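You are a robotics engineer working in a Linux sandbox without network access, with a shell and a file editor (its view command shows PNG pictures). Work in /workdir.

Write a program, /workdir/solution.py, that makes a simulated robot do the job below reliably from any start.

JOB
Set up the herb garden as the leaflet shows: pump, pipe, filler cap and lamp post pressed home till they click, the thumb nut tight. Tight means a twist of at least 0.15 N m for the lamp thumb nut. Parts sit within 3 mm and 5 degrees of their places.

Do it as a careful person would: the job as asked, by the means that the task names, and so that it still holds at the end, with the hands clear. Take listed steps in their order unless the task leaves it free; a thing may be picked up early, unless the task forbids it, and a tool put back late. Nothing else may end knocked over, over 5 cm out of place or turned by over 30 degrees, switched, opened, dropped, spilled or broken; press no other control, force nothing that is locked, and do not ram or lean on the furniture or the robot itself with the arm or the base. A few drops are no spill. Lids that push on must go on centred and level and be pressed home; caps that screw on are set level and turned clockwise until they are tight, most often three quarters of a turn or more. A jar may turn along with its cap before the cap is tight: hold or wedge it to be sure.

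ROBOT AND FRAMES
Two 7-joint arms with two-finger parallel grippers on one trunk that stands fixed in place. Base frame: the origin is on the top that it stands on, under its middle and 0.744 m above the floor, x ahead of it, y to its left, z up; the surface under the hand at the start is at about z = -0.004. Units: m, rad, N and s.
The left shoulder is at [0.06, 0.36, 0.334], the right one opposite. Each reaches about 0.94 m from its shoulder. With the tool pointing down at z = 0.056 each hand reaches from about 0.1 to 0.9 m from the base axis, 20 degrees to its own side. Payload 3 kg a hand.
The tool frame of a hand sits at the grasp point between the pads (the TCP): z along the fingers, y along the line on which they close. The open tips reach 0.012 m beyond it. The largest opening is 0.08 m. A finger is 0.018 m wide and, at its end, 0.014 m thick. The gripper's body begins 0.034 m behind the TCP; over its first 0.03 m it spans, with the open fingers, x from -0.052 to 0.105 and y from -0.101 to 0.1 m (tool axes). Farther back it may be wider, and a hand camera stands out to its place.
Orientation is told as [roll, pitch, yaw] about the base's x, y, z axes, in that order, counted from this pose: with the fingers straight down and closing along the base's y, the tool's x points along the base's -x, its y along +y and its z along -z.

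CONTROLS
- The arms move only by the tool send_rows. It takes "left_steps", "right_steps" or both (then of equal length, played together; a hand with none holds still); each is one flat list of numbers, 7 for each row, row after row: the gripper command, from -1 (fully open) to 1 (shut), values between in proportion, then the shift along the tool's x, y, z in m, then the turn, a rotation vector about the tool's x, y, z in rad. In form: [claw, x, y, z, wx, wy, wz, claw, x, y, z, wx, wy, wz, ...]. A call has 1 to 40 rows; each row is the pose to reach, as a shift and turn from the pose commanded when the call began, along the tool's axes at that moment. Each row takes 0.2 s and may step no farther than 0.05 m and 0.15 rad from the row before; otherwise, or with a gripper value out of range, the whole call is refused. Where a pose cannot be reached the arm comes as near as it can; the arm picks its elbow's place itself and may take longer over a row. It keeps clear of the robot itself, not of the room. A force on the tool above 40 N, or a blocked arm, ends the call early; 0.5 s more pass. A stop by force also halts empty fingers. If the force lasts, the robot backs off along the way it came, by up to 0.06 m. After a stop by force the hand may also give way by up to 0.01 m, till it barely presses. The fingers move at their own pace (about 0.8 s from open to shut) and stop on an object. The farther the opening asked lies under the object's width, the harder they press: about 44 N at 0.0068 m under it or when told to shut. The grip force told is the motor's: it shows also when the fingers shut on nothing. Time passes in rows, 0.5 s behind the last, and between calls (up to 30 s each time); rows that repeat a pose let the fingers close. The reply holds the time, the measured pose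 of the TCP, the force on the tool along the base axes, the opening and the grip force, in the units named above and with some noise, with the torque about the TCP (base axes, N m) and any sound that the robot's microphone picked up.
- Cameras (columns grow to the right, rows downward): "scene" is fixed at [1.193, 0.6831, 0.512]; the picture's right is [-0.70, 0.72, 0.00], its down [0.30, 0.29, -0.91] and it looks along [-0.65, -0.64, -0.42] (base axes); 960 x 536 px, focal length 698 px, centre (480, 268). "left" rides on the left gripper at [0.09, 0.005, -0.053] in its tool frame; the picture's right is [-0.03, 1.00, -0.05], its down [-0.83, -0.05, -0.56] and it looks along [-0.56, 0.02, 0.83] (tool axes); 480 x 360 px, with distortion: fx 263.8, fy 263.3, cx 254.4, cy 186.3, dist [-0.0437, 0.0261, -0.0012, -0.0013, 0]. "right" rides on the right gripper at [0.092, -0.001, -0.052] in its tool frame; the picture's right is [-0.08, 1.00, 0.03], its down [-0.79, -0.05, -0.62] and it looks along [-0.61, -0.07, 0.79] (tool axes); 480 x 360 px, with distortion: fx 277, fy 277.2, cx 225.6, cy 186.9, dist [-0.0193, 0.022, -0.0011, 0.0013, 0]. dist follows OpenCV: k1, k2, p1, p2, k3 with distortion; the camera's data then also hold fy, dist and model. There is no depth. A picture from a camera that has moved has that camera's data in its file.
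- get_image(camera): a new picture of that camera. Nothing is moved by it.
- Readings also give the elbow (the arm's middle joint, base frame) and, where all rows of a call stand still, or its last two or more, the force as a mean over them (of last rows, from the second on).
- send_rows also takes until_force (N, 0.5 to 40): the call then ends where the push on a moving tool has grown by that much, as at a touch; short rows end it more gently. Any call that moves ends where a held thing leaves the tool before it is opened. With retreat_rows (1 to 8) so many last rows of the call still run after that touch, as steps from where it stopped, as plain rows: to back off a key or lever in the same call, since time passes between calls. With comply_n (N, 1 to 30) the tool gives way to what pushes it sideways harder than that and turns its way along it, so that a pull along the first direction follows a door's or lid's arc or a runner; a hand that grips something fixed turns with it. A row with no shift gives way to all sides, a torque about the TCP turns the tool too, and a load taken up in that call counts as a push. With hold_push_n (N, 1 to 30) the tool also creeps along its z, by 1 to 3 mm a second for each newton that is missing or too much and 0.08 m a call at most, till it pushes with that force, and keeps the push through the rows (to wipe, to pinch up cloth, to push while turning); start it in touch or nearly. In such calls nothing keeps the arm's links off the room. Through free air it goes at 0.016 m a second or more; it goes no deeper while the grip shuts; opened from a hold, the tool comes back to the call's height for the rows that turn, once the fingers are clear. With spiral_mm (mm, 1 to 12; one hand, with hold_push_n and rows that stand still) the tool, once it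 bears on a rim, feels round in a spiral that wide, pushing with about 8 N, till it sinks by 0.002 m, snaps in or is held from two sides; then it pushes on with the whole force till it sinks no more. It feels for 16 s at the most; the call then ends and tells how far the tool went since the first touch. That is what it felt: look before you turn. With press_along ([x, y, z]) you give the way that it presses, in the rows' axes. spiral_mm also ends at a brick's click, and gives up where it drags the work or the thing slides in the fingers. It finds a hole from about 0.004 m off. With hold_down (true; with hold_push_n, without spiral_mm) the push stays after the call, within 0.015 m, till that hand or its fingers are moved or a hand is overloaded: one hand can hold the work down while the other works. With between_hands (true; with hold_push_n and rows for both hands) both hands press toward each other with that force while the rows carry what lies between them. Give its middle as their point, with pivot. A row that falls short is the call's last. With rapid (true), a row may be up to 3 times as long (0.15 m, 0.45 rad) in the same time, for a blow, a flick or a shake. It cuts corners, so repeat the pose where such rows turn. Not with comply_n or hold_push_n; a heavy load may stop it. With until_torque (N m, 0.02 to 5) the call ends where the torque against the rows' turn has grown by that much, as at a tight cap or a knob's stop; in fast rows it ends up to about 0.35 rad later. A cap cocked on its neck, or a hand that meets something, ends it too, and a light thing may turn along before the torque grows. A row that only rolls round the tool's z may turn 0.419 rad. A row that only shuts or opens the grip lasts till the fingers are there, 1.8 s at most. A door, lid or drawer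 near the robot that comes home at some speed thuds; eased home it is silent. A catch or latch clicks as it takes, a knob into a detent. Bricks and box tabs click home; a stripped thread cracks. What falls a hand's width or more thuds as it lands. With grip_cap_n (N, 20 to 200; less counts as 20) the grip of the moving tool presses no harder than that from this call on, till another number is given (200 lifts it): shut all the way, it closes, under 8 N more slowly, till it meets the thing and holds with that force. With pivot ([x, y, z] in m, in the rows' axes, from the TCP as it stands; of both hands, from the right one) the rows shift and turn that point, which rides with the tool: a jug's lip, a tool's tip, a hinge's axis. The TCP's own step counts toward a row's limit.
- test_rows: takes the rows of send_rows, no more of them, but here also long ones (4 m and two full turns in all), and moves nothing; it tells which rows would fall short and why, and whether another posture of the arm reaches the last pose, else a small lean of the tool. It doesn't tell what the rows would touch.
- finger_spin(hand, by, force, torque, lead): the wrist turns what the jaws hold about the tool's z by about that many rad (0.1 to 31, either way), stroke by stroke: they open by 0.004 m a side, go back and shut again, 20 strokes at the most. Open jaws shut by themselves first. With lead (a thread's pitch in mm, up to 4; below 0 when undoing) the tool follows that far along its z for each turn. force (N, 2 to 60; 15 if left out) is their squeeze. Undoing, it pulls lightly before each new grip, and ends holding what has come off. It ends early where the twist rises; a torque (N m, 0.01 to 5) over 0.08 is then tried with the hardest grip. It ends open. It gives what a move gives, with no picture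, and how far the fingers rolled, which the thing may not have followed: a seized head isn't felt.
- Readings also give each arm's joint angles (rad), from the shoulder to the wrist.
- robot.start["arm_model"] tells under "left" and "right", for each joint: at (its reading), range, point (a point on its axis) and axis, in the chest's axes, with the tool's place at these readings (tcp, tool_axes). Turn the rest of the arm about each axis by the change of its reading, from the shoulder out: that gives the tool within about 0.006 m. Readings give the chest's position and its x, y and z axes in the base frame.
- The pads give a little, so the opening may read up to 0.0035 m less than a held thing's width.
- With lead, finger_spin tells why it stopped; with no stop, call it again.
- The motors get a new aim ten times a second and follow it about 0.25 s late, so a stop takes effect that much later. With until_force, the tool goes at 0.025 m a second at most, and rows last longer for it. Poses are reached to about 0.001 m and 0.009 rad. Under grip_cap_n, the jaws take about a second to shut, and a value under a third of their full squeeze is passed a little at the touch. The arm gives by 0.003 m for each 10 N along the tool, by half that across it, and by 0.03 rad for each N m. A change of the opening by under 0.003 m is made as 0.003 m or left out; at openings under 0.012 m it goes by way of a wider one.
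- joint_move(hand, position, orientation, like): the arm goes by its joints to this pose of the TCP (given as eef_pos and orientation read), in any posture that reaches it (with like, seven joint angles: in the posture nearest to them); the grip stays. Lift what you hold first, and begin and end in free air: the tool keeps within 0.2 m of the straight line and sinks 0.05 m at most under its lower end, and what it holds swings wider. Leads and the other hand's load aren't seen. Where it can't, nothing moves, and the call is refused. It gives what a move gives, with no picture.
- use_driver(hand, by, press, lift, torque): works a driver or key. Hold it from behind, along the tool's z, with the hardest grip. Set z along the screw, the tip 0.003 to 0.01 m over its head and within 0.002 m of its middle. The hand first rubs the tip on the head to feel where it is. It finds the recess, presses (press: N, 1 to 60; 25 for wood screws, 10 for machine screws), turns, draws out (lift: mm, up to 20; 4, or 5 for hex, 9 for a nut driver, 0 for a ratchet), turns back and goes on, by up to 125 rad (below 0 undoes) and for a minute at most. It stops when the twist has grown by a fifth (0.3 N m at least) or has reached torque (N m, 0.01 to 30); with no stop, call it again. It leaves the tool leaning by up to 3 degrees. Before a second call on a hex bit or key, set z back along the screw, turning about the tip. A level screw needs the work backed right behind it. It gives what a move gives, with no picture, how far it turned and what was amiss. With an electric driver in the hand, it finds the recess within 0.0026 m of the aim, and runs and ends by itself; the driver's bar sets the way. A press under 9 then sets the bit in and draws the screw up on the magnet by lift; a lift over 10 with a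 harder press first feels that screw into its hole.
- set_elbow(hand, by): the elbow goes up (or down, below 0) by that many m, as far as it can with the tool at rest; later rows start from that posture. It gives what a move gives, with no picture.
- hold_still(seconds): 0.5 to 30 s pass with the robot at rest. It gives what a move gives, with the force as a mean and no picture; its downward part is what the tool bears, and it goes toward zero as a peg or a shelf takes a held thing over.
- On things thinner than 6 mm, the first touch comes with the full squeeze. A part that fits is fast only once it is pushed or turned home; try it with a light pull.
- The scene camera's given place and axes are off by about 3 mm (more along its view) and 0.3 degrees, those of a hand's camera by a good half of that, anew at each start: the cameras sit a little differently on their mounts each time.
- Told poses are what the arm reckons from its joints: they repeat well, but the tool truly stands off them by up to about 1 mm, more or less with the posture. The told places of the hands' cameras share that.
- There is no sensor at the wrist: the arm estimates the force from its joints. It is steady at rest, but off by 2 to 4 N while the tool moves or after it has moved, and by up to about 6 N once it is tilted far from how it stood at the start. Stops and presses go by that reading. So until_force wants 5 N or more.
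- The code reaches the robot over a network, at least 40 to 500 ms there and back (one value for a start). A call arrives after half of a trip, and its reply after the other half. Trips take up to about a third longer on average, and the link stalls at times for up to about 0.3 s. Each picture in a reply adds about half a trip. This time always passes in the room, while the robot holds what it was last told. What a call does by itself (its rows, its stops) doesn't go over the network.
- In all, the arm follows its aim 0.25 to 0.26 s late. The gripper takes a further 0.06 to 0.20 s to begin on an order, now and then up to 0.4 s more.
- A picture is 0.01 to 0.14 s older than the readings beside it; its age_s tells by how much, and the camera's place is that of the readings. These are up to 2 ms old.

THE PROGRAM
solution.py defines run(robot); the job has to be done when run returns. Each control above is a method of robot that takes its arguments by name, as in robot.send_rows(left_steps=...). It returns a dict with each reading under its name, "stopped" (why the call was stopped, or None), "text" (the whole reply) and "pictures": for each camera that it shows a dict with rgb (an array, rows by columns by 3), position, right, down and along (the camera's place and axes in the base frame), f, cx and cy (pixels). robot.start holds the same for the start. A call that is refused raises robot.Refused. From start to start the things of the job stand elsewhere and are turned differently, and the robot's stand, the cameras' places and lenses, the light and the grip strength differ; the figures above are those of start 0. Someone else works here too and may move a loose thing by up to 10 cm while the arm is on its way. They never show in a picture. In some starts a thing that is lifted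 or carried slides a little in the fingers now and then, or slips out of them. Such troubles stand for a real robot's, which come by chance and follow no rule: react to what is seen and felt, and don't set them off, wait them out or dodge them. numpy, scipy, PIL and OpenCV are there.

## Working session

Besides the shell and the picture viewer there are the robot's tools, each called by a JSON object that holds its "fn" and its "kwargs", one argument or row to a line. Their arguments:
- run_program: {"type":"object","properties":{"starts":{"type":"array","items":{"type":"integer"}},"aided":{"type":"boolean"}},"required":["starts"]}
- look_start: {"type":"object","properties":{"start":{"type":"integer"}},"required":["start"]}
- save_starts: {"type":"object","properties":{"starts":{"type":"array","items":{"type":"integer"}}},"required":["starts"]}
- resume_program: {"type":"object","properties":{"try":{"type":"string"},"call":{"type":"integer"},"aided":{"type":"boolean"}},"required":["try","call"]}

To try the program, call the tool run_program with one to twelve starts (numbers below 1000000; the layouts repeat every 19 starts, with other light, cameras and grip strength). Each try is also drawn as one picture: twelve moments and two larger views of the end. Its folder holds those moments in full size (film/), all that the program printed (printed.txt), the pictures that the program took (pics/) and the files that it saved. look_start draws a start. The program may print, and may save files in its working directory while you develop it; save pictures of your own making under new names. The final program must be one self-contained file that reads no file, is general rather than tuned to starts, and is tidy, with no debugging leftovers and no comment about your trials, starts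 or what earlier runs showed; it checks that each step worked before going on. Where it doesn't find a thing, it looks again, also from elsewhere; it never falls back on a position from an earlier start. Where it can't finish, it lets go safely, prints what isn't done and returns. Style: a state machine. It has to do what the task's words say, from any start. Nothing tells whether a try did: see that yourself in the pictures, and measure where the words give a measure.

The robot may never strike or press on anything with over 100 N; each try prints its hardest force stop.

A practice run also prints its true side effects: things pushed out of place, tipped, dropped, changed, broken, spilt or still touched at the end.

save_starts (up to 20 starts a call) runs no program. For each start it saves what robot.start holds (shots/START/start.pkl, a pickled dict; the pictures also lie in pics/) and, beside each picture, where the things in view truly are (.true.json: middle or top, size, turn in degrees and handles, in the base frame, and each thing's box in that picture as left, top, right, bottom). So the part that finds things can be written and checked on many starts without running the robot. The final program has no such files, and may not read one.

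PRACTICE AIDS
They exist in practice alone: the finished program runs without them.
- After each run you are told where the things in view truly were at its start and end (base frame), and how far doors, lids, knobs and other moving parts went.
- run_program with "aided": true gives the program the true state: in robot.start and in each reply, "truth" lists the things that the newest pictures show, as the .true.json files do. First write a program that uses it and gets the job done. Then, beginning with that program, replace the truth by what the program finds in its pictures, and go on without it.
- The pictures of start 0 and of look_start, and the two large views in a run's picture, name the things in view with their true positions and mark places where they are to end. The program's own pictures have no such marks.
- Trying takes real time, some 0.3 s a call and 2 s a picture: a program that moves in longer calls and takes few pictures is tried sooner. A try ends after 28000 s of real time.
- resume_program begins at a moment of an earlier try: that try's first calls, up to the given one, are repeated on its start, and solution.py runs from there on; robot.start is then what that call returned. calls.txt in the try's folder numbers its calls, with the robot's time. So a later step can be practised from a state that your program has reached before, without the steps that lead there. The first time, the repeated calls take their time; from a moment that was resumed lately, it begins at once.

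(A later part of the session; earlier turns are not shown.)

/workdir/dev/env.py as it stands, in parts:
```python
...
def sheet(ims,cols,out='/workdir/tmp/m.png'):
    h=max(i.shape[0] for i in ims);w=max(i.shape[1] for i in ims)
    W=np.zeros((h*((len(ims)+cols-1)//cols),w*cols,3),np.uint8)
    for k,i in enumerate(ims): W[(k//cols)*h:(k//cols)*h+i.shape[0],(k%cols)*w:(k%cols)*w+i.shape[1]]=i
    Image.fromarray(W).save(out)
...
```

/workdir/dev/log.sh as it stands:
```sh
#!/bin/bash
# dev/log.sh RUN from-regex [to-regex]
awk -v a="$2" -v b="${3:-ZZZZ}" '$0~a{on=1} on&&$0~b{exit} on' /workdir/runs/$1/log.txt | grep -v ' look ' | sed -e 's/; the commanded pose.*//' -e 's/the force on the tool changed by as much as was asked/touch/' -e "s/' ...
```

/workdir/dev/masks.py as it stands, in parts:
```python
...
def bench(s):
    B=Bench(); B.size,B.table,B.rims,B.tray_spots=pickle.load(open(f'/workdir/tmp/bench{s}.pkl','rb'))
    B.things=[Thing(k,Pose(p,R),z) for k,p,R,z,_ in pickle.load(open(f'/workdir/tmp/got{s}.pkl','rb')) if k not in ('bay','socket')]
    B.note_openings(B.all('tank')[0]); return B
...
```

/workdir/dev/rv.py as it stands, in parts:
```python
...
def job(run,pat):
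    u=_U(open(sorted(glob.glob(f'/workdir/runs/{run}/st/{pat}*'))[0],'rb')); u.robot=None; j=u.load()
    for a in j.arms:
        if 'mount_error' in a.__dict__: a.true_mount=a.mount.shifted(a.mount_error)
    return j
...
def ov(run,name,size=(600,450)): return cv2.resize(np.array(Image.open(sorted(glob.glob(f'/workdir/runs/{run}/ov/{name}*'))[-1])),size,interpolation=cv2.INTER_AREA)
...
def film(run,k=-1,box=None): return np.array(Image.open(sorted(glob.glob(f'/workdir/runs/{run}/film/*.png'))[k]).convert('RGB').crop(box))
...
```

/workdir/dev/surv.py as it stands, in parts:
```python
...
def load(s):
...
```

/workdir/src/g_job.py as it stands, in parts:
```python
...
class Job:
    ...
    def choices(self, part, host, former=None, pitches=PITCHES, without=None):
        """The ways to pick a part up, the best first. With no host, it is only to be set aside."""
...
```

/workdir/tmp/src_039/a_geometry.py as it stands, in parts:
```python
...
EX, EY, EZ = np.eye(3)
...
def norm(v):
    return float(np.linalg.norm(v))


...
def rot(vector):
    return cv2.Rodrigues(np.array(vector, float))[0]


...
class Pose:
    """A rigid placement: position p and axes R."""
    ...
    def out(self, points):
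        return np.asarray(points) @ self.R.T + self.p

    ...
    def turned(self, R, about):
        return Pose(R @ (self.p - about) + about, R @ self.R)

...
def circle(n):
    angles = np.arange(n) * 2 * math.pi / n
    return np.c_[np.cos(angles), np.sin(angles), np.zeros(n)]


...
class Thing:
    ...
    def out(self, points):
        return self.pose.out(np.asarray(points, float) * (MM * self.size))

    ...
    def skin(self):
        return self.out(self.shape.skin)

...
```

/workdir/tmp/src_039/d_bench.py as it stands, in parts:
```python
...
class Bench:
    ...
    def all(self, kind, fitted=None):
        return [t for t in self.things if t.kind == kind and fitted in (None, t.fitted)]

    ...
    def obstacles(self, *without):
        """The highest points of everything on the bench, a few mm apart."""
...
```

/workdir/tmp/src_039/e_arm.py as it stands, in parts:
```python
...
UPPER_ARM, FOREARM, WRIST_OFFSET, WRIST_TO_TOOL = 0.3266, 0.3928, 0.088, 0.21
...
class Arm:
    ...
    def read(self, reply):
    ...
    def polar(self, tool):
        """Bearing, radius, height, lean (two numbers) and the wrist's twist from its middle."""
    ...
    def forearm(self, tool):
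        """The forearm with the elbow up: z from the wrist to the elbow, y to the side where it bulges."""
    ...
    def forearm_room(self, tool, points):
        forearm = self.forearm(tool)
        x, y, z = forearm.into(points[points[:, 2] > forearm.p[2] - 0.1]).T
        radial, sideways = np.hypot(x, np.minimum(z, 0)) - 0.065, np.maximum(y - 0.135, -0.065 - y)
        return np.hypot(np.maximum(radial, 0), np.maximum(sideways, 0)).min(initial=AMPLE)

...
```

View /workdir/tmp/m.png

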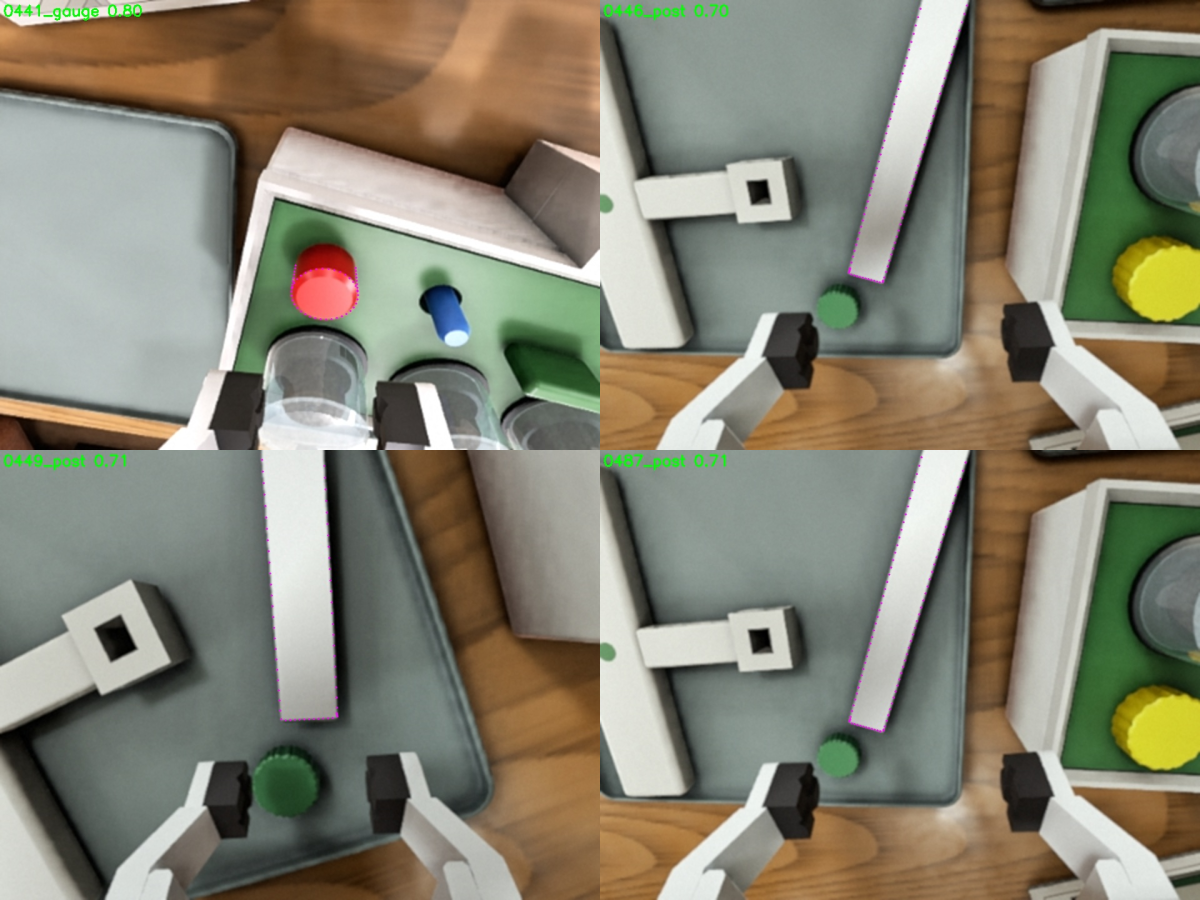

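```bash
cd /workdir && grep -E '^  (45[01]|44[34]|447) ' runs/039_start90/log.txt | cut -c1-700; grep -E 'out of reach| test ' runs/039_*/log.txt | cut -c1-260 | head -20; cat > tmp/t.py <<'E'
exec(open('/workdir/dev/rv.py').read())
r='039_start90'
j=job(r,'0449'); a=j.arm
print(a.joints,a.elbow, a.forearm(a.pose).out(EZ*FOREARM))
j2=job(r,'0452'); print(j2.arm.joints,j2.arm.elbow)
import pickle
s=pickle.load(open('/workdir/shots/0/start.pkl','rb')); print([x['range'] for x in s['arm_model']['left']['joints']] if 'joints' in s['arm_model']['left'] else s['arm_model']['left'])
for c in j.choices(j.part,j.host)[:12]: print(c.arm.side,round(c.cost,1),c.grip.style,round(c.grip.cost,1),c.grip.pose.p*1e3,c.arm.polar(c.tool))
ob=j.bench.obstacles()
im=np.zeros((800,1000,3),np.uint8)
def px(p): return int(500-(p[1]-.15)*2000),int(400-(p[0]-.55)*2000)
for p in ob[::-1]:
    h=p[2]-j.bench.table; cv2.circle(im,px(p),2,tuple(map(int,cv2.applyColorMap(np.uint8([[min(255,30+h*2000)]]),cv2.COLORMAP_TURBO)[0,0,::-1])),-1)
sheet([im],1)
E
dev/py tmp/t.py
```

```text
  450 t854 L n3  p(471.4,191.7,50.6) F(0,1,2) w37.4 g0.1
  451 t855 L n9 {'until_force': 6} p(471.3,191.5,50.8) F(0,2,2) w37.4 g0.1 >> left hand out of reach, approached as far as the arm can: row 1 (row 1: joint 6 at its end (1 is at the shoulder); short by 0.004 m and 0.0 rad)
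runs/039_start77/log.txt:  362 t710 Rset_elbow n0 {'by': 0.20065207811461988} p(299.3,-259.4,175.4) F(-0,0,-1) w63.0 g0 >> right hand out of reach, approached as far as the arm can: row 1
runs/039_start77/log.txt:  363 t712 R n7  p(300.5,-258.4,103.8) F(1,-0,0) w63.0 g0.2 >> right hand out of reach, approached as far as the arm can: row 6 (row 6: the arm would meet the robot's body; short by 0.011 m and 0.0 rad)
runs/039_start77/log.txt:!! TROUBLE the right hand fell short: out of reach
runs/039_start77/log.txt:  369 t721 Rset_elbow n0 {'by': 0.2460873817752911} p(300.6,-258.7,174.2) F(-0,-0,-2) w71.9 g0.1 >> right hand out of reach, approached as far as the arm can: row 1
runs/039_start77/log.txt:  397 t764 Rset_elbow n0 {'by': 0.16259013472011308} p(301.6,-258.3,176.7) F(0,-0,0) w63.0 g0 >> right hand out of reach, approached as far as the arm can: row 1
runs/039_start77/log.txt:  404 t777 Rset_elbow n0 {'by': 0.1880140079448922} p(300.1,-258.7,77.5) F(-1,1,-0) w48.2 g16 >> right hand out of reach, approached as far as the arm can: row 1
runs/039_start80/log.txt:  151 t277 Rset_elbow n0 {'by': 0.04660796270605183} p(319.4,-275.4,201.4) F(0,-1,0) w59.7 g0 >> right hand out of reach, approached as far as the arm can: row 1
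runs/039_start80/log.txt:  158 t288 Rset_elbow n0 {'by': 0.047799789996007425} p(319.0,-277.0,103.0) F(-0,-1,0) w33.6 g17 >> right hand out of reach, approached as far as the arm can: row 1
runs/039_start80/log.txt:  283 test right hand would fall short: row 6 (row 6: the arm would meet the robot's body; short by 0.021 m and 0.0 rad; another posture of the arm reaches the last pose)
runs/039_start80/log.txt:  284 test right hand would fall short: row 6 (row 6: the arm would meet the robot's body; short by 0.021 m and 0.0 rad; another posture of the arm reaches the last pose)
runs/039_start80/log.txt:  285 test right hand would fall short: row 6 (row 6: the arm would meet the robot's body; short by 0.021 m and 0.0 rad; another posture of the arm reaches the last pose)
runs/039_start80/log.txt:  286 test right hand would fall short: row 6 (row 6: the arm would meet the robot's body; short by 0.021 m and 0.0 rad; another posture of the arm reaches the last pose)
runs/039_start81/log.txt:  498 t886 Lset_elbow n0 {'by': 0.13003023340199416} p(280.7,314.1,65.5) F(3,-2,-1) w26.8 g32 >> left hand out of reach, approached as far as the arm can: row 1
runs/039_start88/log.txt:  281 t541 Rset_elbow n0 {'by': 0.039405655020009256} p(336.5,-356.6,205.0) F(-1,1,-2) w59.8 g0.1 >> right hand out of reach, approached as far as the arm can: row 1
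runs/039_start88/log.txt:  288 t554 Rset_elbow n0 {'by': 0.038796481330464205} p(335.2,-358.0,104.0) F(0,-2,-3) w19.1 g2.4 >> right hand out of reach, approached as far as the arm can: row 1
runs/039_start88/log.txt:  305 t584 Rset_elbow n0 {'by': 0.052188541009308365} p(353.8,-447.1,170.4) F(0,-2,-2) w62.1 g0 >> right hand out of reach, approached as far as the arm can: row 1
runs/039_start90/log.txt:  451 t855 L n9 {'until_force': 6} p(471.3,191.5,50.8) F(0,2,2) w37.4 g0.1 >> left hand out of reach, approached as far as the arm can: row 1 (row 1: joint 6 at its end (1 is at the shoulder); short by 0.004 m and 0.0 rad)
runs/039_start90/log.txt:  480 test left hand would fall short: row 5 (row 5: the arm is stretched; short by 0.02 m and 0.017 rad; another posture of the arm reaches the last pose)
runs/039_start90/log.txt:  481 test left hand would fall short: row 5 (row 5: the arm is stretched; short by 0.02 m and 0.017 rad; another posture of the arm reaches the last pose)
runs/039_start90/log.txt:  482 test left hand would fall short: row 5 (row 5: the arm is stretched; short by 0.02 m and 0.017 rad; another posture of the arm reaches the last pose)
[0.852, 0.454, -0.49, 2.786, -0.264, -0.565, -2.784] [0.2228, 0.2319, 0.5862] [0.24 0.28 0.59]
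[0.525, 0.466, -0.108, 2.754, 0.017, -0.569, -3.081] [0.251, 0.2602, 0.58]
{'at': [0.0932, -0.16598, 0.04189, 2.33368, 0.00838, 0.97354, 0.13177], 'range': [[-2.86234, 2.86234], [-1.72788, 1.72788], [-2.86234, 2.86234], [0.10472, 3.03687], [-2.86234, 2.86234], [-0.57596, 3.12414], [-3.64774, 2.07694]], 'point': [[0.06, 0.36, 0.0], [0.06, 0.36, 0.0], [0.008, 0.3649, 0.3117], [0.0886, 0.3539, 0.3253], [0.4494, 0.3061, 0.1777], [0.4494, 0.3061, 0.1777], [0.5367, 0.2947, 0.0707]], 'axis': [[0.0, 0.0, -1.0], [0.093, 0.9957, 0.0], [0.1645, -0.0154, -0.9863], [0.134, 0.991, 0.0069], [-0.8201, 0.107, 0.5622], [0.1294, 0.9916, 0.0], [-0.0002, 0.0001, 1.0]], 'slides': [False, False, False, False, False, False, False], 'tcp': [0.5367, 0.2947, -0.0293], 'tool_axes': [[-1.0, -0.002, -0.0002], [-0.002, 1.0, -0.0001], [0.0002, -0.0001, -1.0]]}
left 23.3 shift 7.5 [ 0.14  8.15 10.42] [-0.39  0.46  0.02  0.03 -0.5  -2.33]
left 23.5 shift 8.0 [ 0.16  9.15 10.42] [-0.39  0.46  0.02  0.03 -0.5  -2.33]
left 23.7 shift 7.5 [ 0.12  7.15 10.42] [-0.39  0.46  0.02  0.03 -0.5  -2.33]
left 24.5 shift 9.2 [ 0.18 10.15 10.42] [-0.39  0.46  0.02  0.03 -0.5  -2.33]
left 26.2 shift 10.9 [ 0.19 11.15 10.42] [-0.39  0.46  0.02  0.03 -0.5  -2.33]
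right 26.9 shift 7.5 [ 0.14  8.15 10.42] [ 0.91  0.69  0.02 -0.47 -0.17  1.09]
right 27.1 shift 8.0 [ 0.16  9.15 10.42] [ 0.91  0.69  0.02 -0.47 -0.17  1.09]
right 27.3 shift 7.5 [ 0.12  7.15 10.42] [ 0.91  0.69  0.02 -0.47 -0.17  1.09]
right 28.1 shift 9.2 [ 0.18 10.15 10.42] [ 0.91  0.69  0.02 -0.47 -0.17  1.09]
left 28.5 shift 13.3 [ 0.21 12.15 10.42] [-0.39  0.46  0.02  0.03 -0.5  -2.33]
right 29.7 shift 10.9 [ 0.19 11.15 10.42] [ 0.91  0.69  0.02 -0.47 -0.17  1.09]
left 31.3 shift 11.5 [  0.19  10.94 185.28] [-0.38  0.64  0.02  0.01  0.5   0.81]
```

View /workdir/tmp/m.png

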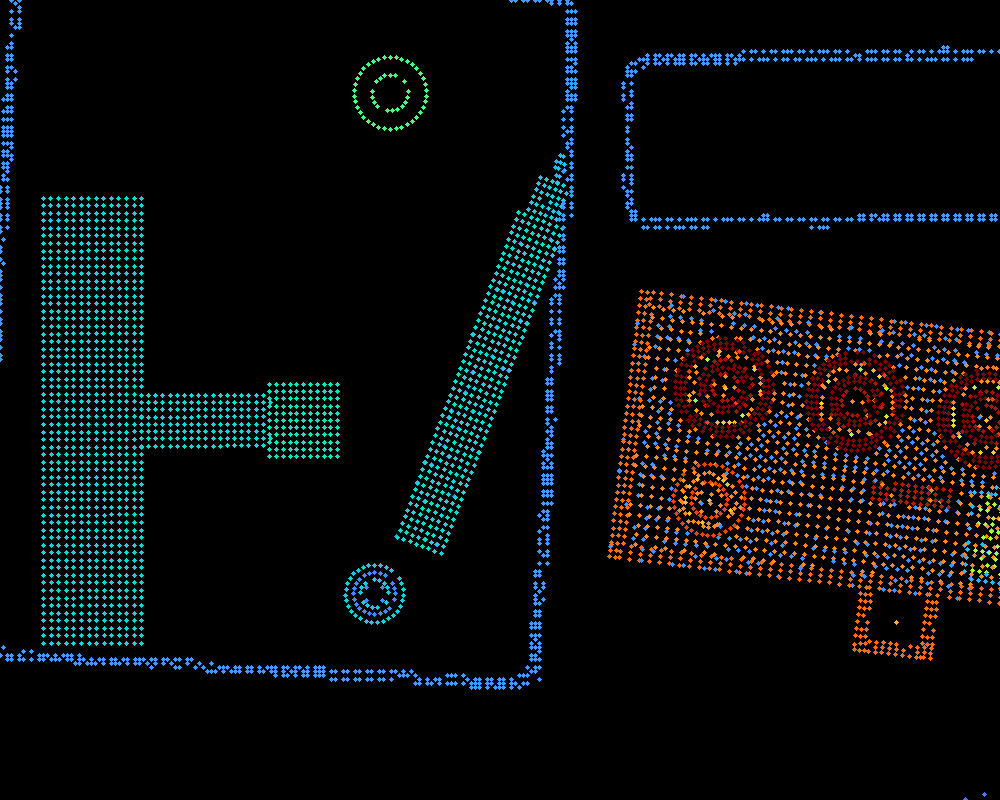

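```bash
cd /workdir && dev/log.sh 039_start81 'CHOOSE nut' 'SURVEY' | cut -c1-200; dev/log.sh 039_start89 'CHOOSE pump' 'SURVEY' | cut -c1-220
```

```text
CHOOSE nut call 487 t867 wall2354
APPROACH nut call 487 t867 wall2354
  489 t871 L n12  p(314.8,325.0,160.4) F(2,-1,-1) w59.8 g0.1
    fit settle nut s0.64 d(0.8,-0.3,0) a(0,0,0) -> p(280.7,314.5,-3.4)
  492 t876 L n7  p(292.6,317.3,63.3) F(2,-1,-0) w40.9 g0
    fit settle nut s0.59 d(0.2,-0.4,0.1) a(0,0,0) -> p(280.8,314.1,-3.2)
GRASP nut call 493 t876 wall2365
    choice left cost18.7 set_aside w27.3 open41 gc2.0 tool(280.8,314.1,15.1) polar(-0.20,0.23,0.02,-0.11,0.22,1.25)
  494 t878 L n3  p(288.9,316.1,48.8) F(2,-0,-0) w40.9 g0.1
  495 t881 L n9 {uf: 6} p(280.7,314.6,14.9) F(1,-3,-0) w40.9 g0.1
  496 t882 L n2 {grip_cap_n: 200} p(280.7,314.5,15.0) F(1,-3,-0) w26.8 g31
  497 t884 L n4  p(279.9,314.5,65.8) F(2,-1,-1) w26.8 g31
SET_ASIDE nut call 497 t884 wall2375
  498 t886 Lset_elbow n0 {by: 0.13003023340199416} p(280.7,314.1,65.5) F(3,-2,-1) w26.8 g32 >> left hand out of reach, approached as far as the arm can: row 1
  499 t891 L n17  p(377.6,274.4,47.0) F(2,-1,-1) w26.8 g30 >> the left forearm leant on something, up to 31 N stopped in row 17: the arm was blocked (forearm on something outside)
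!! TROUBLE the left hand fell short: stopped in row 17: the arm was blocked (forearm on something outside)
RECOVER nut call 499 t891 wall2399
  500 t892 Rjoint_move n0  p(442.2,-579.2,311.7) F(-1,0,0) w19.8 g0.1
  501 t893 R n2  p(442.2,-579.2,311.7) F(-1,0,0) w28.6 g0.2
  502 t894 Ljoint_move n0  p(377.6,274.5,47.0) F(1,-1,-1) w26.8 g31
  503 t896 L n4  p(377.4,274.7,117.4) F(0,-2,-3) w26.8 g31
CHOOSE pump call 31 t59 wall176
APPROACH pump call 31 t59 wall177
  34 t92 L n9  p(613.6,68.2,156.4) F(1,-0,1) w60.2 g0.1
    fit settle pump s0.68 d(-2.3,1.3,0) a(-0.1,0.1,0.2) -> p(683.9,105.8,22.7) tilt90.4
  37 t95 L n8  p(680.1,104.0,80.3) F(-1,-0,1) w50.9 g0
    fit settle pump s0.69 d(0.7,0.2,-1.6) a(0.3,-0.2,-0.2) -> p(684.6,106.0,21.2) tilt90.8
GRASP pump call 38 t95 wall211
    choice left cost6.8 hand_over w43.6 open51 gc2.7 tool(669.9,98.4,30.8) polar(-0.41,0.66,0.03,-0.18,0.16,-1.48)
  39 t97 L n3  p(677.5,102.7,64.8) F(-0,-0,1) w50.9 g0
  40 t100 L n9 {uf: 6} p(670.0,98.6,31.1) F(-0,-0,2) w50.9 g0.1
  41 t102 L n2 {grip_cap_n: 200} p(670.1,98.7,31.2) F(-0,0,1) w43.8 g28
  42 t103 L n2 {grip_cap_n: 200} p(670.1,98.7,31.2) F(-0,0,1) w43.8 g28
  43 t104 L n4  p(670.1,98.2,80.6) F(0,-0,-2) w43.8 g28
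HAND_OVER pump call 43 t104 wall224
  44 t108 L n17  p(509.3,262.4,326.2) F(1,-3,-2) w43.8 g28
  45 t113 R n18  p(550.8,131.7,418.8) F(1,1,-4) w60.2 g0.1
  46 t114 R n3  p(541.3,162.2,394.4) F(1,1,-3) w60.2 g0.1
    fit hand_over pump s0.56 d(-1.2,0.2,-1.3) a(0,1.5,0) -> p(507.3,269.5,310.2) tilt54.0
  48 t116 R n4  p(535.4,182.6,339.7) F(1,1,-3) w60.2 g0.1
    fit hand_over pump s0.63 d(-1.6,-0.2,1.1) a(-0.1,1.2,0.2) -> p(507.7,268.0,310.9) tilt55.2
  50 t118 R n3  p(527.8,203.6,357.4) F(2,2,-4) w25.0 g0
  51 t120 R n8 {uf: 6} p(520.1,227.5,340.3) F(1,2,-2) w25.0 g0
  52 t122 R n2 {grip_cap_n: 200} p(520.4,227.2,340.3) F(1,1,-2) w8.0 g28
  53 t123 L n2  p(509.0,262.3,326.5) F(0,-3,-2) w63.7 g0.2
  54 t125 L n5  p(482.8,337.9,387.6) F(-1,-2,-0) w63.7 g0
  55 t128 L n11  p(439.8,579.5,310.3) F(-1,-1,1) w63.7 g0.1
CARRY pump call 55 t128 wall264
  56 t132 R n17  p(495.2,90.1,172.1) F(-1,0,-1) w8.0 g28
    fit load pump s0.68 d(0,0,0.6) a(0,0,-0.4) -> p(495.7,89.9,119.4) tilt0.1
    fit load pump s0.84 d(-2.5,-0.1,1.8) a(0,4.2,-0.3) -> p(494.5,89.6,118.3) tilt4.1
    fit host tank s0.85 d(-0.4,1.2,-0.9) a(0,0,0.2) -> p(475.6,31.4,1.3)
    fit host tank s0.85 d(-0.4,1.2,-0.9) a(0,0,0.2) -> p(475.6,31.4,1.3)
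    fit host bay s0.61 d(0.6,0.4,0) a(0,0,0.2) -> p(495.4,91.4,8.7)
    fit host bay s0.61 d(0.6,0.4,0) a(0,0,0.2) -> p(495.4,91.4,8.7)
  58 t134 R n5  p(495.2,91.5,85.7) F(-0,0,-1) w8.0 g28
    fit load pump s0.71 d(0,0,0.2) a(0,0,0) -> p(495.8,91.4,33.3) tilt0.1
    fit load pump s0.83 d(-2.5,-0.1,1.3) a(0,3.8,0) -> p(494.9,91.1,32.3) tilt3.8
    fit host tank s0.82 d(0.4,0.3,-0.5) a(0,0,-0.2) -> p(476.0,31.8,0.8)
    fit host tank s0.82 d(0.4,0.3,-0.5) a(0,0,-0.2) -> p(476.0,31.8,0.8)
    fit host bay s0.69 d(-0.6,-0.1,0) a(0,0,0.3) -> p(495.4,91.5,8.2)
    fit host bay s0.69 d(-0.6,-0.1,0) a(0,0,0.3) -> p(495.4,91.5,8.2)
INSERT pump call 59 t134 wall278
    seated(495.2,91.5,60.9) polar(0.80,0.63,0.06,-0.00,-0.00,-1.40) seat(495.4,91.5,8.2)
  60 t136 R n3  p(495.2,91.2,76.8) F(-0,0,-0) w8.0 g28
  61 t138 R n8 {uf: 6} p(495.3,91.5,65.7) F(-0,0,-0) w8.0 g28
  62 t140 R n7 {uf: 6} p(495.3,91.8,65.5) F(-2,-0,1) w8.0 g28 >> stopped in row 5: touch
PRESS pump call 62 t140 wall286
  63 t144 R n22 {uf: 22} p(495.0,91.7,63.6) F(-2,-1,2) w8.0 g28 >> stopped in row 15: touch
  64 t148 R n26 {uf: 30} p(494.8,91.7,63.1) F(-3,-1,3) w8.0 g29 >> stopped in row 16: touch
  65 t165 R n5 {hold_push_n: 30, spiral_mm: 1} p(495.1,91.9,62.6) F(-6,-3,7) w8.0 g28 >> went: [0.0001, 0.0001, -0.0007]
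  66 t166 Rjoint_move n0  p(494.9,92.1,63.4) F(-2,-1,2) w8.0 g28
!! TROUBLE the pump did not click
RECOVER pump call 66 t166 wall336
  67 t167 Ljoint_move n0  p(439.6,579.6,310.6) F(-1,-0,1) w63.7 g0.1
  68 t168 L n2  p(439.6,579.6,310.5) F(-1,-0,1) w72.6 g0.1
  69 t169 Rjoint_move n0  p(494.8,92.0,63.5) F(-2,-0,0) w8.0 g28
  70 t170 R n4  p(494.7,92.3,134.1) F(-1,0,-1) w8.0 g28
```

```bash
cd /workdir && dev/log.sh 039_start89 'CARRY pump call 9' 'CHOOSE pipe' | grep -vE 'g0(\.[0-9])?$|fit host tank' | grep -vE ' R n[0-9]+  p\([0-9.]+,-[0-9.]+,3' | cut -c1-140; cat > tmp/t.py <<'E'
exec(open('/workdir/dev/rv.py').read())
r='039_start89'
L=[f for f in sorted(os.listdir(f'/workdir/runs/{r}/ov')) if 45<int(f[:4])<240 and 'pump' in f]
print(L)
sheet([ov(r,n) for n in L[:6]],3)
E
dev/py tmp/t.py
```

```text
CARRY pump call 92 t206 wall878
  93 t211 R n15  p(494.9,91.8,171.6) F(-0,0,1) w8.0 g28
    fit load pump s0.65 d(0,-0.1,-0.3) a(0,0,-0.1) -> p(495.3,91.5,119.7) tilt0.1
    fit load pump s0.77 d(0,-0.1,-1.1) a(0,0.7,-0.1) -> p(494.6,91.5,120.6) tilt0.7
    fit load pump s0.84 d(-2.0,-0.1,-0.8) a(0,3.4,-0.1) -> p(494.1,91.4,120.3) tilt3.4
    fit host bay s0.63 d(0.4,0,0) a(0,0,-0.1) -> p(495.6,91.4,8.3)
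    fit host bay s0.63 d(0.4,0,0) a(0,0,-0.1) -> p(495.5,91.4,8.3)
  95 t214 R n5  p(495.0,91.7,86.8) F(-1,0,0) w8.0 g28
    fit load pump s0.70 d(-0.1,-0.1,-0.3) a(0,0,0.3) -> p(495.7,91.5,34.4) tilt0.1
    fit load pump s0.84 d(-1.8,0,-0.5) a(0,2.6,0.2) -> p(495.0,91.4,34.7) tilt2.6
    fit host bay s0.69 d(-0.1,0,0) a(0,0,-0.1) -> p(495.4,91.4,8.3)
    fit host bay s0.70 d(-0.1,0,0) a(0,0,-0.1) -> p(495.4,91.4,8.3)
INSERT pump call 96 t214 wall892
    seated(495.0,91.5,60.4) polar(0.80,0.63,0.06,-0.00,-0.00,-1.39) seat(495.4,91.4,8.3)
  97 t216 R n3  p(494.8,91.7,76.0) F(-2,0,-0) w8.0 g29
  98 t219 R n8 {uf: 6} p(494.8,91.4,64.5) F(-2,0,1) w8.0 g28
  99 t221 R n7 {uf: 6} p(495.1,91.9,63.2) F(-1,-1,3) w8.0 g28 >> stopped in row 6: touch
PRESS pump call 99 t221 wall902
  100 t224 R n22 {uf: 22} p(495.3,92.0,63.2) F(-2,0,3) w8.0 g28 >> stopped in row 12: touch
  101 t229 R n26 {uf: 30} p(495.2,91.9,62.7) F(-2,-0,5) w8.0 g28 >> stopped in row 16: touch
  102 t246 R n5 {hold_push_n: 30, spiral_mm: 1} p(494.9,92.2,62.6) F(-7,-2,6) w8.0 g28 >> went: [0.0001, 0.0003, -0.0006]
  103 t247 Rjoint_move n0  p(494.9,92.0,63.0) F(-3,-0,2) w8.0 g28
!! TROUBLE the pump did not click
RECOVER pump call 103 t247 wall956
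  106 t250 Rjoint_move n0  p(494.7,91.9,63.1) F(-2,0,0) w8.0 g28
  107 t252 R n4  p(495.0,92.0,132.7) F(-1,1,-2) w8.0 g28
SURVEY pump call 107 t252 wall966
    size 0.973 table 1.1 missing {pump: 1} (1.6,-1.9,-1.9)(-0.31,0.10,0.04) (-2.5,1.4,1.4)(-0.36,-0.08,-0.06)
SET_ASIDE pump call 129 t286 wall1025
  130 t291 R n13  p(538.8,-203.7,75.7) F(-1,0,-0) w8.0 g28
  131 t296 R n17 {uf: 6} p(539.7,-203.7,56.6) F(-1,2,0) w8.0 g28 >> stopped in row 17: touch
CHOOSE pump call 133 t299 wall1046
APPROACH pump call 133 t299 wall1046
    fit settle pump s0.76 d(-0.1,0.8,0) a(0,0,0.6) -> p(540.2,-202.9,4.4) tilt0.2
    fit settle pump s0.74 d(0,-0.2,0) a(0,0,0.4) -> p(540.2,-203.1,4.4) tilt0.2
GRASP pump call 140 t308 wall1058
    choice right cost0.5 carry w9.0 open23 gc0.0 tool(540.0,-202.9,56.2) polar(0.32,0.51,0.06,-0.00,-0.00,-0.04)
  143 t315 R n2 {grip_cap_n: 200} p(540.2,-202.4,58.5) F(-1,1,1) w8.0 g28
  144 t316 R n4  p(540.0,-202.6,108.7) F(-0,1,-2) w8.0 g28
CARRY pump call 144 t316 wall1069
  145 t320 R n12  p(496.1,91.5,172.4) F(-0,0,-1) w8.0 g28
    fit load pump s0.68 d(0,0,-0.2) a(0,0,-0.2) -> p(495.3,91.2,118.9) tilt0.2
    fit load pump s0.85 d(1.2,-0.1,0.2) a(0,0,0.6) -> p(494.2,90.8,118.5) tilt0.2
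    fit load pump s0.84 d(0,-0.1,0.2) a(0,1.8,0.5) -> p(493.7,90.8,118.6) tilt1.9
    fit load pump s0.85 d(0.4,-0.1,0.1) a(0,1.2,0.6) -> p(493.8,90.8,118.6) tilt1.4
    fit host bay s0.68 d(0.2,0,0) a(0,0,-0.1) -> p(495.6,91.5,8.3)
    fit host bay s0.68 d(0.2,0,0) a(0,0,-0.1) -> p(495.6,91.5,8.3)
  147 t322 R n5  p(496.9,92.5,88.1) F(-1,2,0) w8.0 g28
    fit load pump s0.82 d(0,-0.1,-0.2) a(0,0,0.2) -> p(495.7,91.9,34.6) tilt0.1
    fit host bay s0.74 d(0,0,0) a(0,0,-0.1) -> p(495.5,91.4,8.4)
    fit host bay s0.74 d(0,0,0) a(0,0,-0.1) -> p(495.5,91.4,8.4)
INSERT pump call 148 t322 wall1080
    seated(497.1,91.9,62.5) polar(0.80,0.63,0.06,-0.00,-0.00,-1.37) seat(495.5,91.4,8.4)
  149 t325 R n3  p(496.9,92.4,78.2) F(-0,2,0) w8.0 g28
  150 t328 R n8 {uf: 6} p(496.6,92.0,69.4) F(-0,2,-0) w8.0 g28 >> stopped in row 8: touch
  151 t329 R n2 {uf: 8} p(497.7,92.3,67.9) F(-1,2,-0) w8.0 g28
  152 t331 R n7 {uf: 8} p(497.6,92.5,65.5) F(-1,1,2) w8.0 g28 >> stopped in row 6: touch
PRESS pump call 152 t331 wall1093
  153 t335 R n22 {uf: 22} p(498.3,92.0,65.6) F(-2,0,3) w8.0 g28 >> stopped in row 14: touch
  154 t339 R n26 {uf: 30} p(498.5,92.2,65.6) F(-2,0,4) w8.0 g28 >> stopped in row 17: touch
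  155 t356 R n5 {hold_push_n: 30, spiral_mm: 1} p(498.1,92.5,65.2) F(-3,-1,8) w8.0 g28 >> went: [-0.0003, 0.0003, -0.0006]
  156 t358 Rjoint_move n0  p(497.9,92.4,65.7) F(-2,1,2) w8.0 g28
!! TROUBLE the pump did not click
RECOVER pump call 156 t358 wall1140
  159 t361 Rjoint_move n0  p(497.9,92.4,65.7) F(-1,1,2) w8.0 g28
  160 t363 R n4  p(497.6,92.0,135.3) F(-1,1,-1) w8.0 g28
SURVEY pump call 160 t363 wall1149
    size 0.973 table 1.1 missing {pump: 1} (1.6,-1.9,-1.9)(-0.31,0.10,0.04) (-2.5,1.4,1.4)(-0.36,-0.08,-0.06)
CARRY pump call 182 t398 wall1213
  183 t403 R n15  p(497.0,92.3,172.9) F(-1,0,-1) w8.0 g28
    fit load pump s0.67 d(0,0,-0.3) a(0,0,0.2) -> p(495.4,91.7,119.2) tilt0.2
    fit load pump s0.84 d(0,0,0.3) a(0,2.3,0.6) -> p(493.3,91.2,118.7) tilt2.4
    fit load pump s0.84 d(-0.4,0,0.4) a(0,2.9,0.6) -> p(493.2,91.2,118.6) tilt2.9
    fit host bay s0.69 d(0.1,0,0) a(0,0,0.1) -> p(495.8,91.5,8.3)
    fit host bay s0.69 d(0.1,0,0) a(0,0,0.1) -> p(495.8,91.4,8.3)
  185 t406 R n5  p(497.7,92.5,87.6) F(1,0,-1) w8.0 g28
    fit load pump s0.69 d(0,0,0) a(0,0,0) -> p(495.8,92.2,33.9) tilt0.2
    fit load pump s0.83 d(0,-0.1,0.5) a(0,1.9,0.5) -> p(494.1,91.7,33.4) tilt1.9
    fit load pump s0.82 d(-0.6,-0.1,0.6) a(0,2.7,0.4) -> p(493.9,91.7,33.3) tilt2.8
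    fit host bay s0.67 d(-0.4,0.2,0) a(0,0,0.1) -> p(495.4,91.8,8.1)
    fit host bay s0.67 d(-0.4,0.2,0) a(0,0,0.1) -> p(495.4,91.8,8.1)
INSERT pump call 186 t406 wall1226
    seated(497.1,92.3,61.9) polar(0.80,0.63,0.06,-0.00,-0.00,-1.37) seat(495.4,91.8,8.1)
  187 t408 R n3  p(497.5,92.4,76.9) F(-1,0,-0) w8.0 g28
  188 t411 R n8 {uf: 6} p(497.3,92.2,66.9) F(-1,1,-0) w8.0 g28
  189 t412 R n7 {uf: 6} p(497.5,92.3,65.5) F(-1,0,1) w8.0 g28 >> stopped in row 4: touch
PRESS pump call 189 t412 wall1236
  190 t416 R n22 {uf: 22} p(498.0,92.4,65.7) F(-1,1,1) w8.0 g28 >> stopped in row 13: touch
  191 t420 R n26 {uf: 30} p(497.2,92.2,61.1) F(-2,0,1) w8.0 g29 >> heard: snap stopped in row 18: touch
CHECK pump call 191 t420 wall1251
    fit check pump s0.58 d(-0.3,-0.4,0.1) a(0,0,-0.5) -> p(495.2,91.3,8.2)
['0047_pump.jpg', '0049_pump.jpg', '0057_pump.jpg', '0057_pumpb.jpg', '0059_pump.jpg', '0059_pumpb.jpg', '0094_pump.jpg', '0094_pumpb.jpg', '0096_pump.jpg', '0096_pumpb.jpg', '0137_pump.jpg', '0140_pump.jpg', '0146_pump.jpg', '0146_pumpb.jpg', '0148_pump.jpg', '0184_pump.jpg', '0184_pumpb.jpg', '0186_pump.jpg', '0186_pumpb.jpg', '0194_pump.jpg', '0235_pump.jpg', '0237_pump.jpg']
```

View /workdir/tmp/m.png

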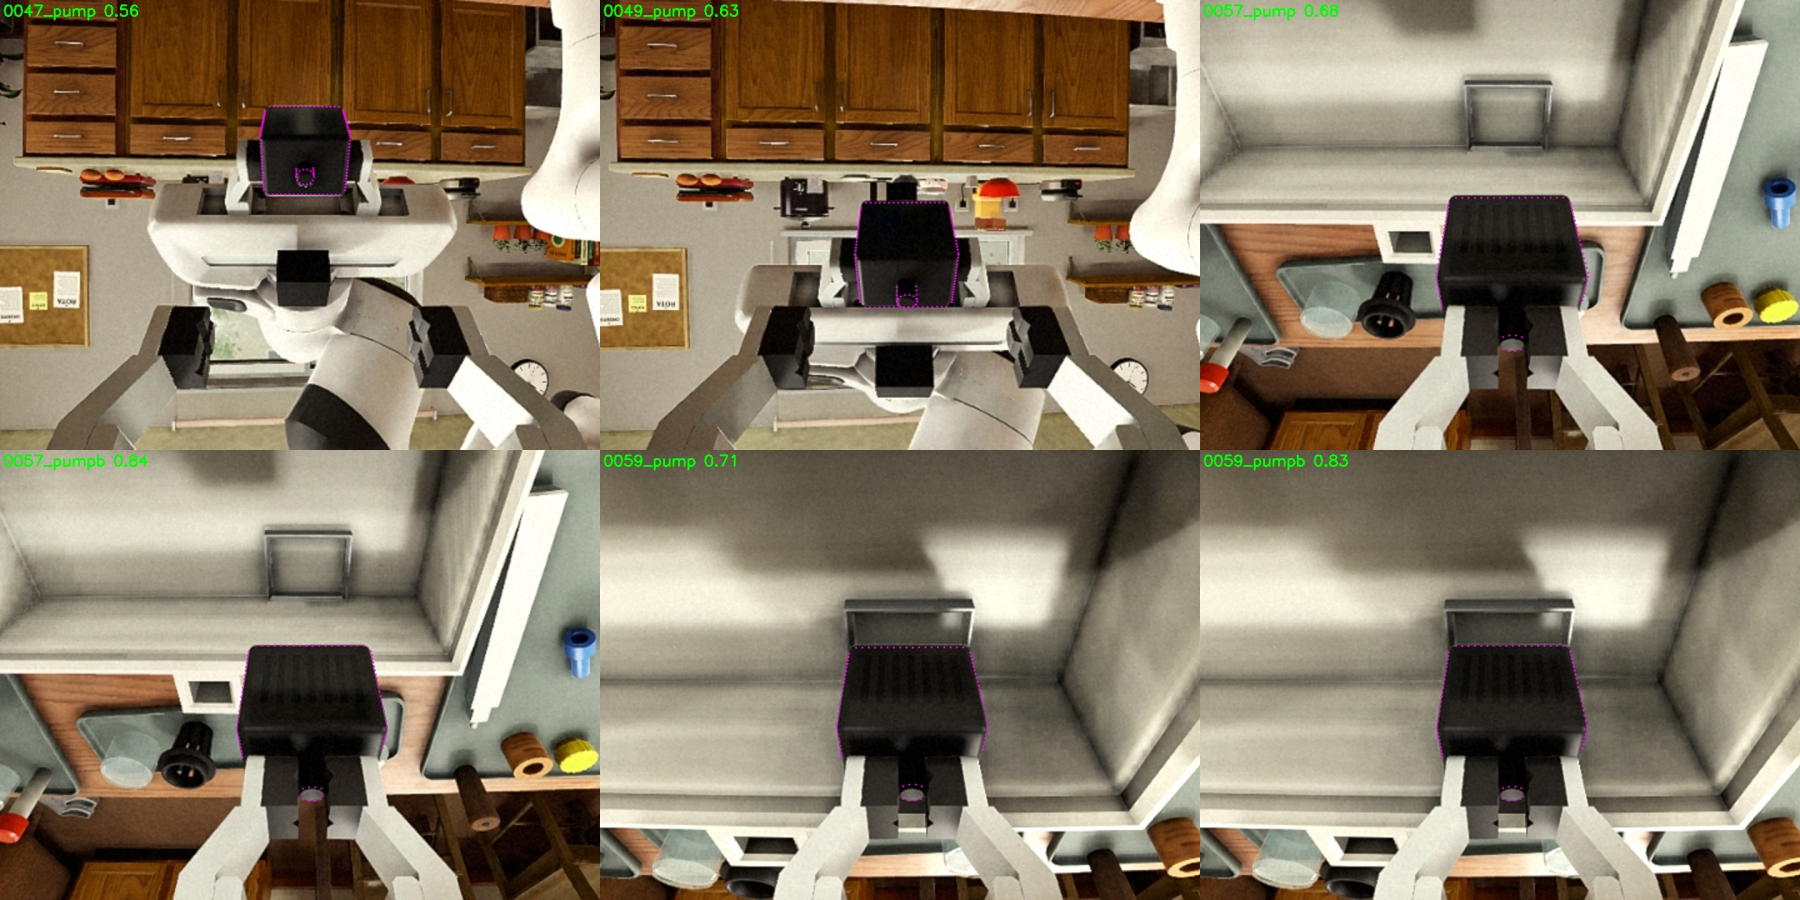

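```bash
cd /workdir && for k in pump pipe cap post; do echo -n "$k: "; for f in runs/0{27,29,31,32,39}_*/log.txt; do awk -v k=$k '/^[A-Z]/{st=$1;kk=$2} /heard: snap/&&kk==k{ if (match($0,/until_force.: [0-9]+/)) printf "%s ", substr($0,RSTART+14,RLENGTH-14); else printf "(%s) ", st}' $f; done; echo; done; cat > tmp/t.py <<'E'
exec(open('/workdir/dev/rv.py').read())
r='039_start81'
for n in ('0493','0497','0499'):
    j=job(r,n); a=j.arms[0]; ob=j.bench.obstacles()
    print(a.joints,a.elbow,a.forearm(a.pose).out(EZ*FOREARM),a.forearm(a.pose).p,a.forearm_room(a.pose,ob),a.polar(a.pose))
l=j.bench.all('leaflet')[0]; print(l.pose.p,l.pose.yaw,l.score,l.out([(-210,152,265),(210,152,265)]))
print(sorted(glob.glob(f'/workdir/runs/{r}/film/*')))
E
dev/py tmp/t.py
```

```text
pump: 22 22 22 22 22 22 22 22 22 22 30 22 22 30 22 22 22 22 22 22 22 22 22 22 22 22 30 22 22 22 22 30 22 22 
pipe: 22 30 22 (CHECK) (PRESS) 22 22 22 30 22 22 22 22 22 22 30 22 22 22 22 22 22 30 22 22 22 30 22 22 22 22 22 22 30 22 
cap: 22 22 22 22 22 22 22 22 22 22 22 22 22 22 22 22 22 22 22 22 22 22 22 22 22 22 22 22 22 22 22 
post: 22 22 22 22 22 22 22 22 22 22 22 22 22 22 22 22 22 22 22 22 22 22 22 22 22 22 22 22 22 
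[-1.121, -0.913, 1.7, 2.937, 1.382, 1.119, -0.513] [0.0219, 0.093, 0.519] [0.12 0.35 0.65] [0.26 0.34 0.29] 0.03 [-0.18  0.24  0.06 -0.11  0.23  1.23]
[-1.049, -0.888, 1.67, 2.976, 1.381, 1.098, -0.492] [0.0061, 0.1021, 0.527] [0.11 0.35 0.66] [0.25 0.34 0.29] 0.03 [-0.2   0.22  0.07 -0.11  0.23  1.25]
[-1.445, -0.565, 2.044, 2.74, 0.848, 0.534, -1.258] [0.1079, 0.1508, 0.5809] [0.19 0.31 0.63] [0.32 0.26 0.27] 0.03 [-0.26  0.33  0.05  0.18  0.18  0.  ]
[ 0.28  0.05 -0.  ] 1.6656291442886781 0.7840049070774279 [[ 0.14 -0.18  0.26]
 [ 0.1   0.24  0.26]]
['/workdir/runs/039_start81/film/00_0s.png', '/workdir/runs/039_start81/film/01_43s.png', '/workdir/runs/039_start81/film/02_93s.png', '/workdir/runs/039_start81/film/03_134s.png', '/workdir/runs/039_start81/film/04_194s.png', '/workdir/runs/039_start81/film/05_281s.png', '/workdir/runs/039_start81/film/06_349s.png', '/workdir/runs/039_start81/film/07_481s.png', '/workdir/runs/039_start81/film/08_663s.png', '/workdir/runs/039_start81/film/09_860s.png', '/workdir/runs/039_start81/film/10_958s.png', '/workdir/runs/039_start81/film/11_1148s.png']
```

```bash
cd /workdir && cat >> dev/rv.py <<'E'
def fk(side,q):
    import pickle
    m=pickle.load(open('/workdir/shots/0/start.pkl','rb'))['arm_model'][side]; T=Pose((0,0,.334)); out=[]
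    for a,p,ax,x in zip(m['at'],m['point'],m['axis'],q):
        out.append((T.out(p),T.R@ax)); T=T@Pose().turned(rot(np.array(ax)*(x-a)),np.array(p))
    return out,T.out(m['tcp'])
E
cat > tmp/t.py <<'E'
exec(open('/workdir/dev/rv.py').read())
np.set_printoptions(precision=3)
r='039_start81'
j=job(r,'0499'); a=j.arms[0]
J,t=fk('left',a.joints)
for x in J: print(*x)
print(t)
for th in j.bench.things:
    s=th.skin(); 
    for name,p in (('wrist',J[5][0]),('bulge-',J[5][0]-.08*J[5][1]),('bulge+',J[5][0]+.08*J[5][1])):
        d=np.linalg.norm(s-p,axis=1)
        if d.min()<.15: print(th.kind,name,d.min(),s[d.argmin()])
sheet([film(r,9),film(r,10)],2)
E
dev/py tmp/t.py
```

```text
[0.06  0.36  0.334] [ 0.  0. -1.]
[0.06  0.36  0.334] [-0.992  0.125  0.   ]
[0.039 0.192 0.601] [ 0.067  0.531 -0.845]
[0.108 0.151 0.581] [0.546 0.689 0.477]
[0.318 0.21  0.254] [-0.388 -0.296  0.873]
[0.318 0.21  0.254] [-0.195  0.952  0.236]
[0.39  0.253 0.144] [ 0.124 -0.215  0.969]
[0.378 0.274 0.047]
dome bulge- 0.1384244327194481 [0.376 0.102 0.108]
lamp wrist 0.13349968431043063 [0.392 0.105 0.219]
lamp bulge- 0.05942438520636958 [0.365 0.086 0.22 ]
```

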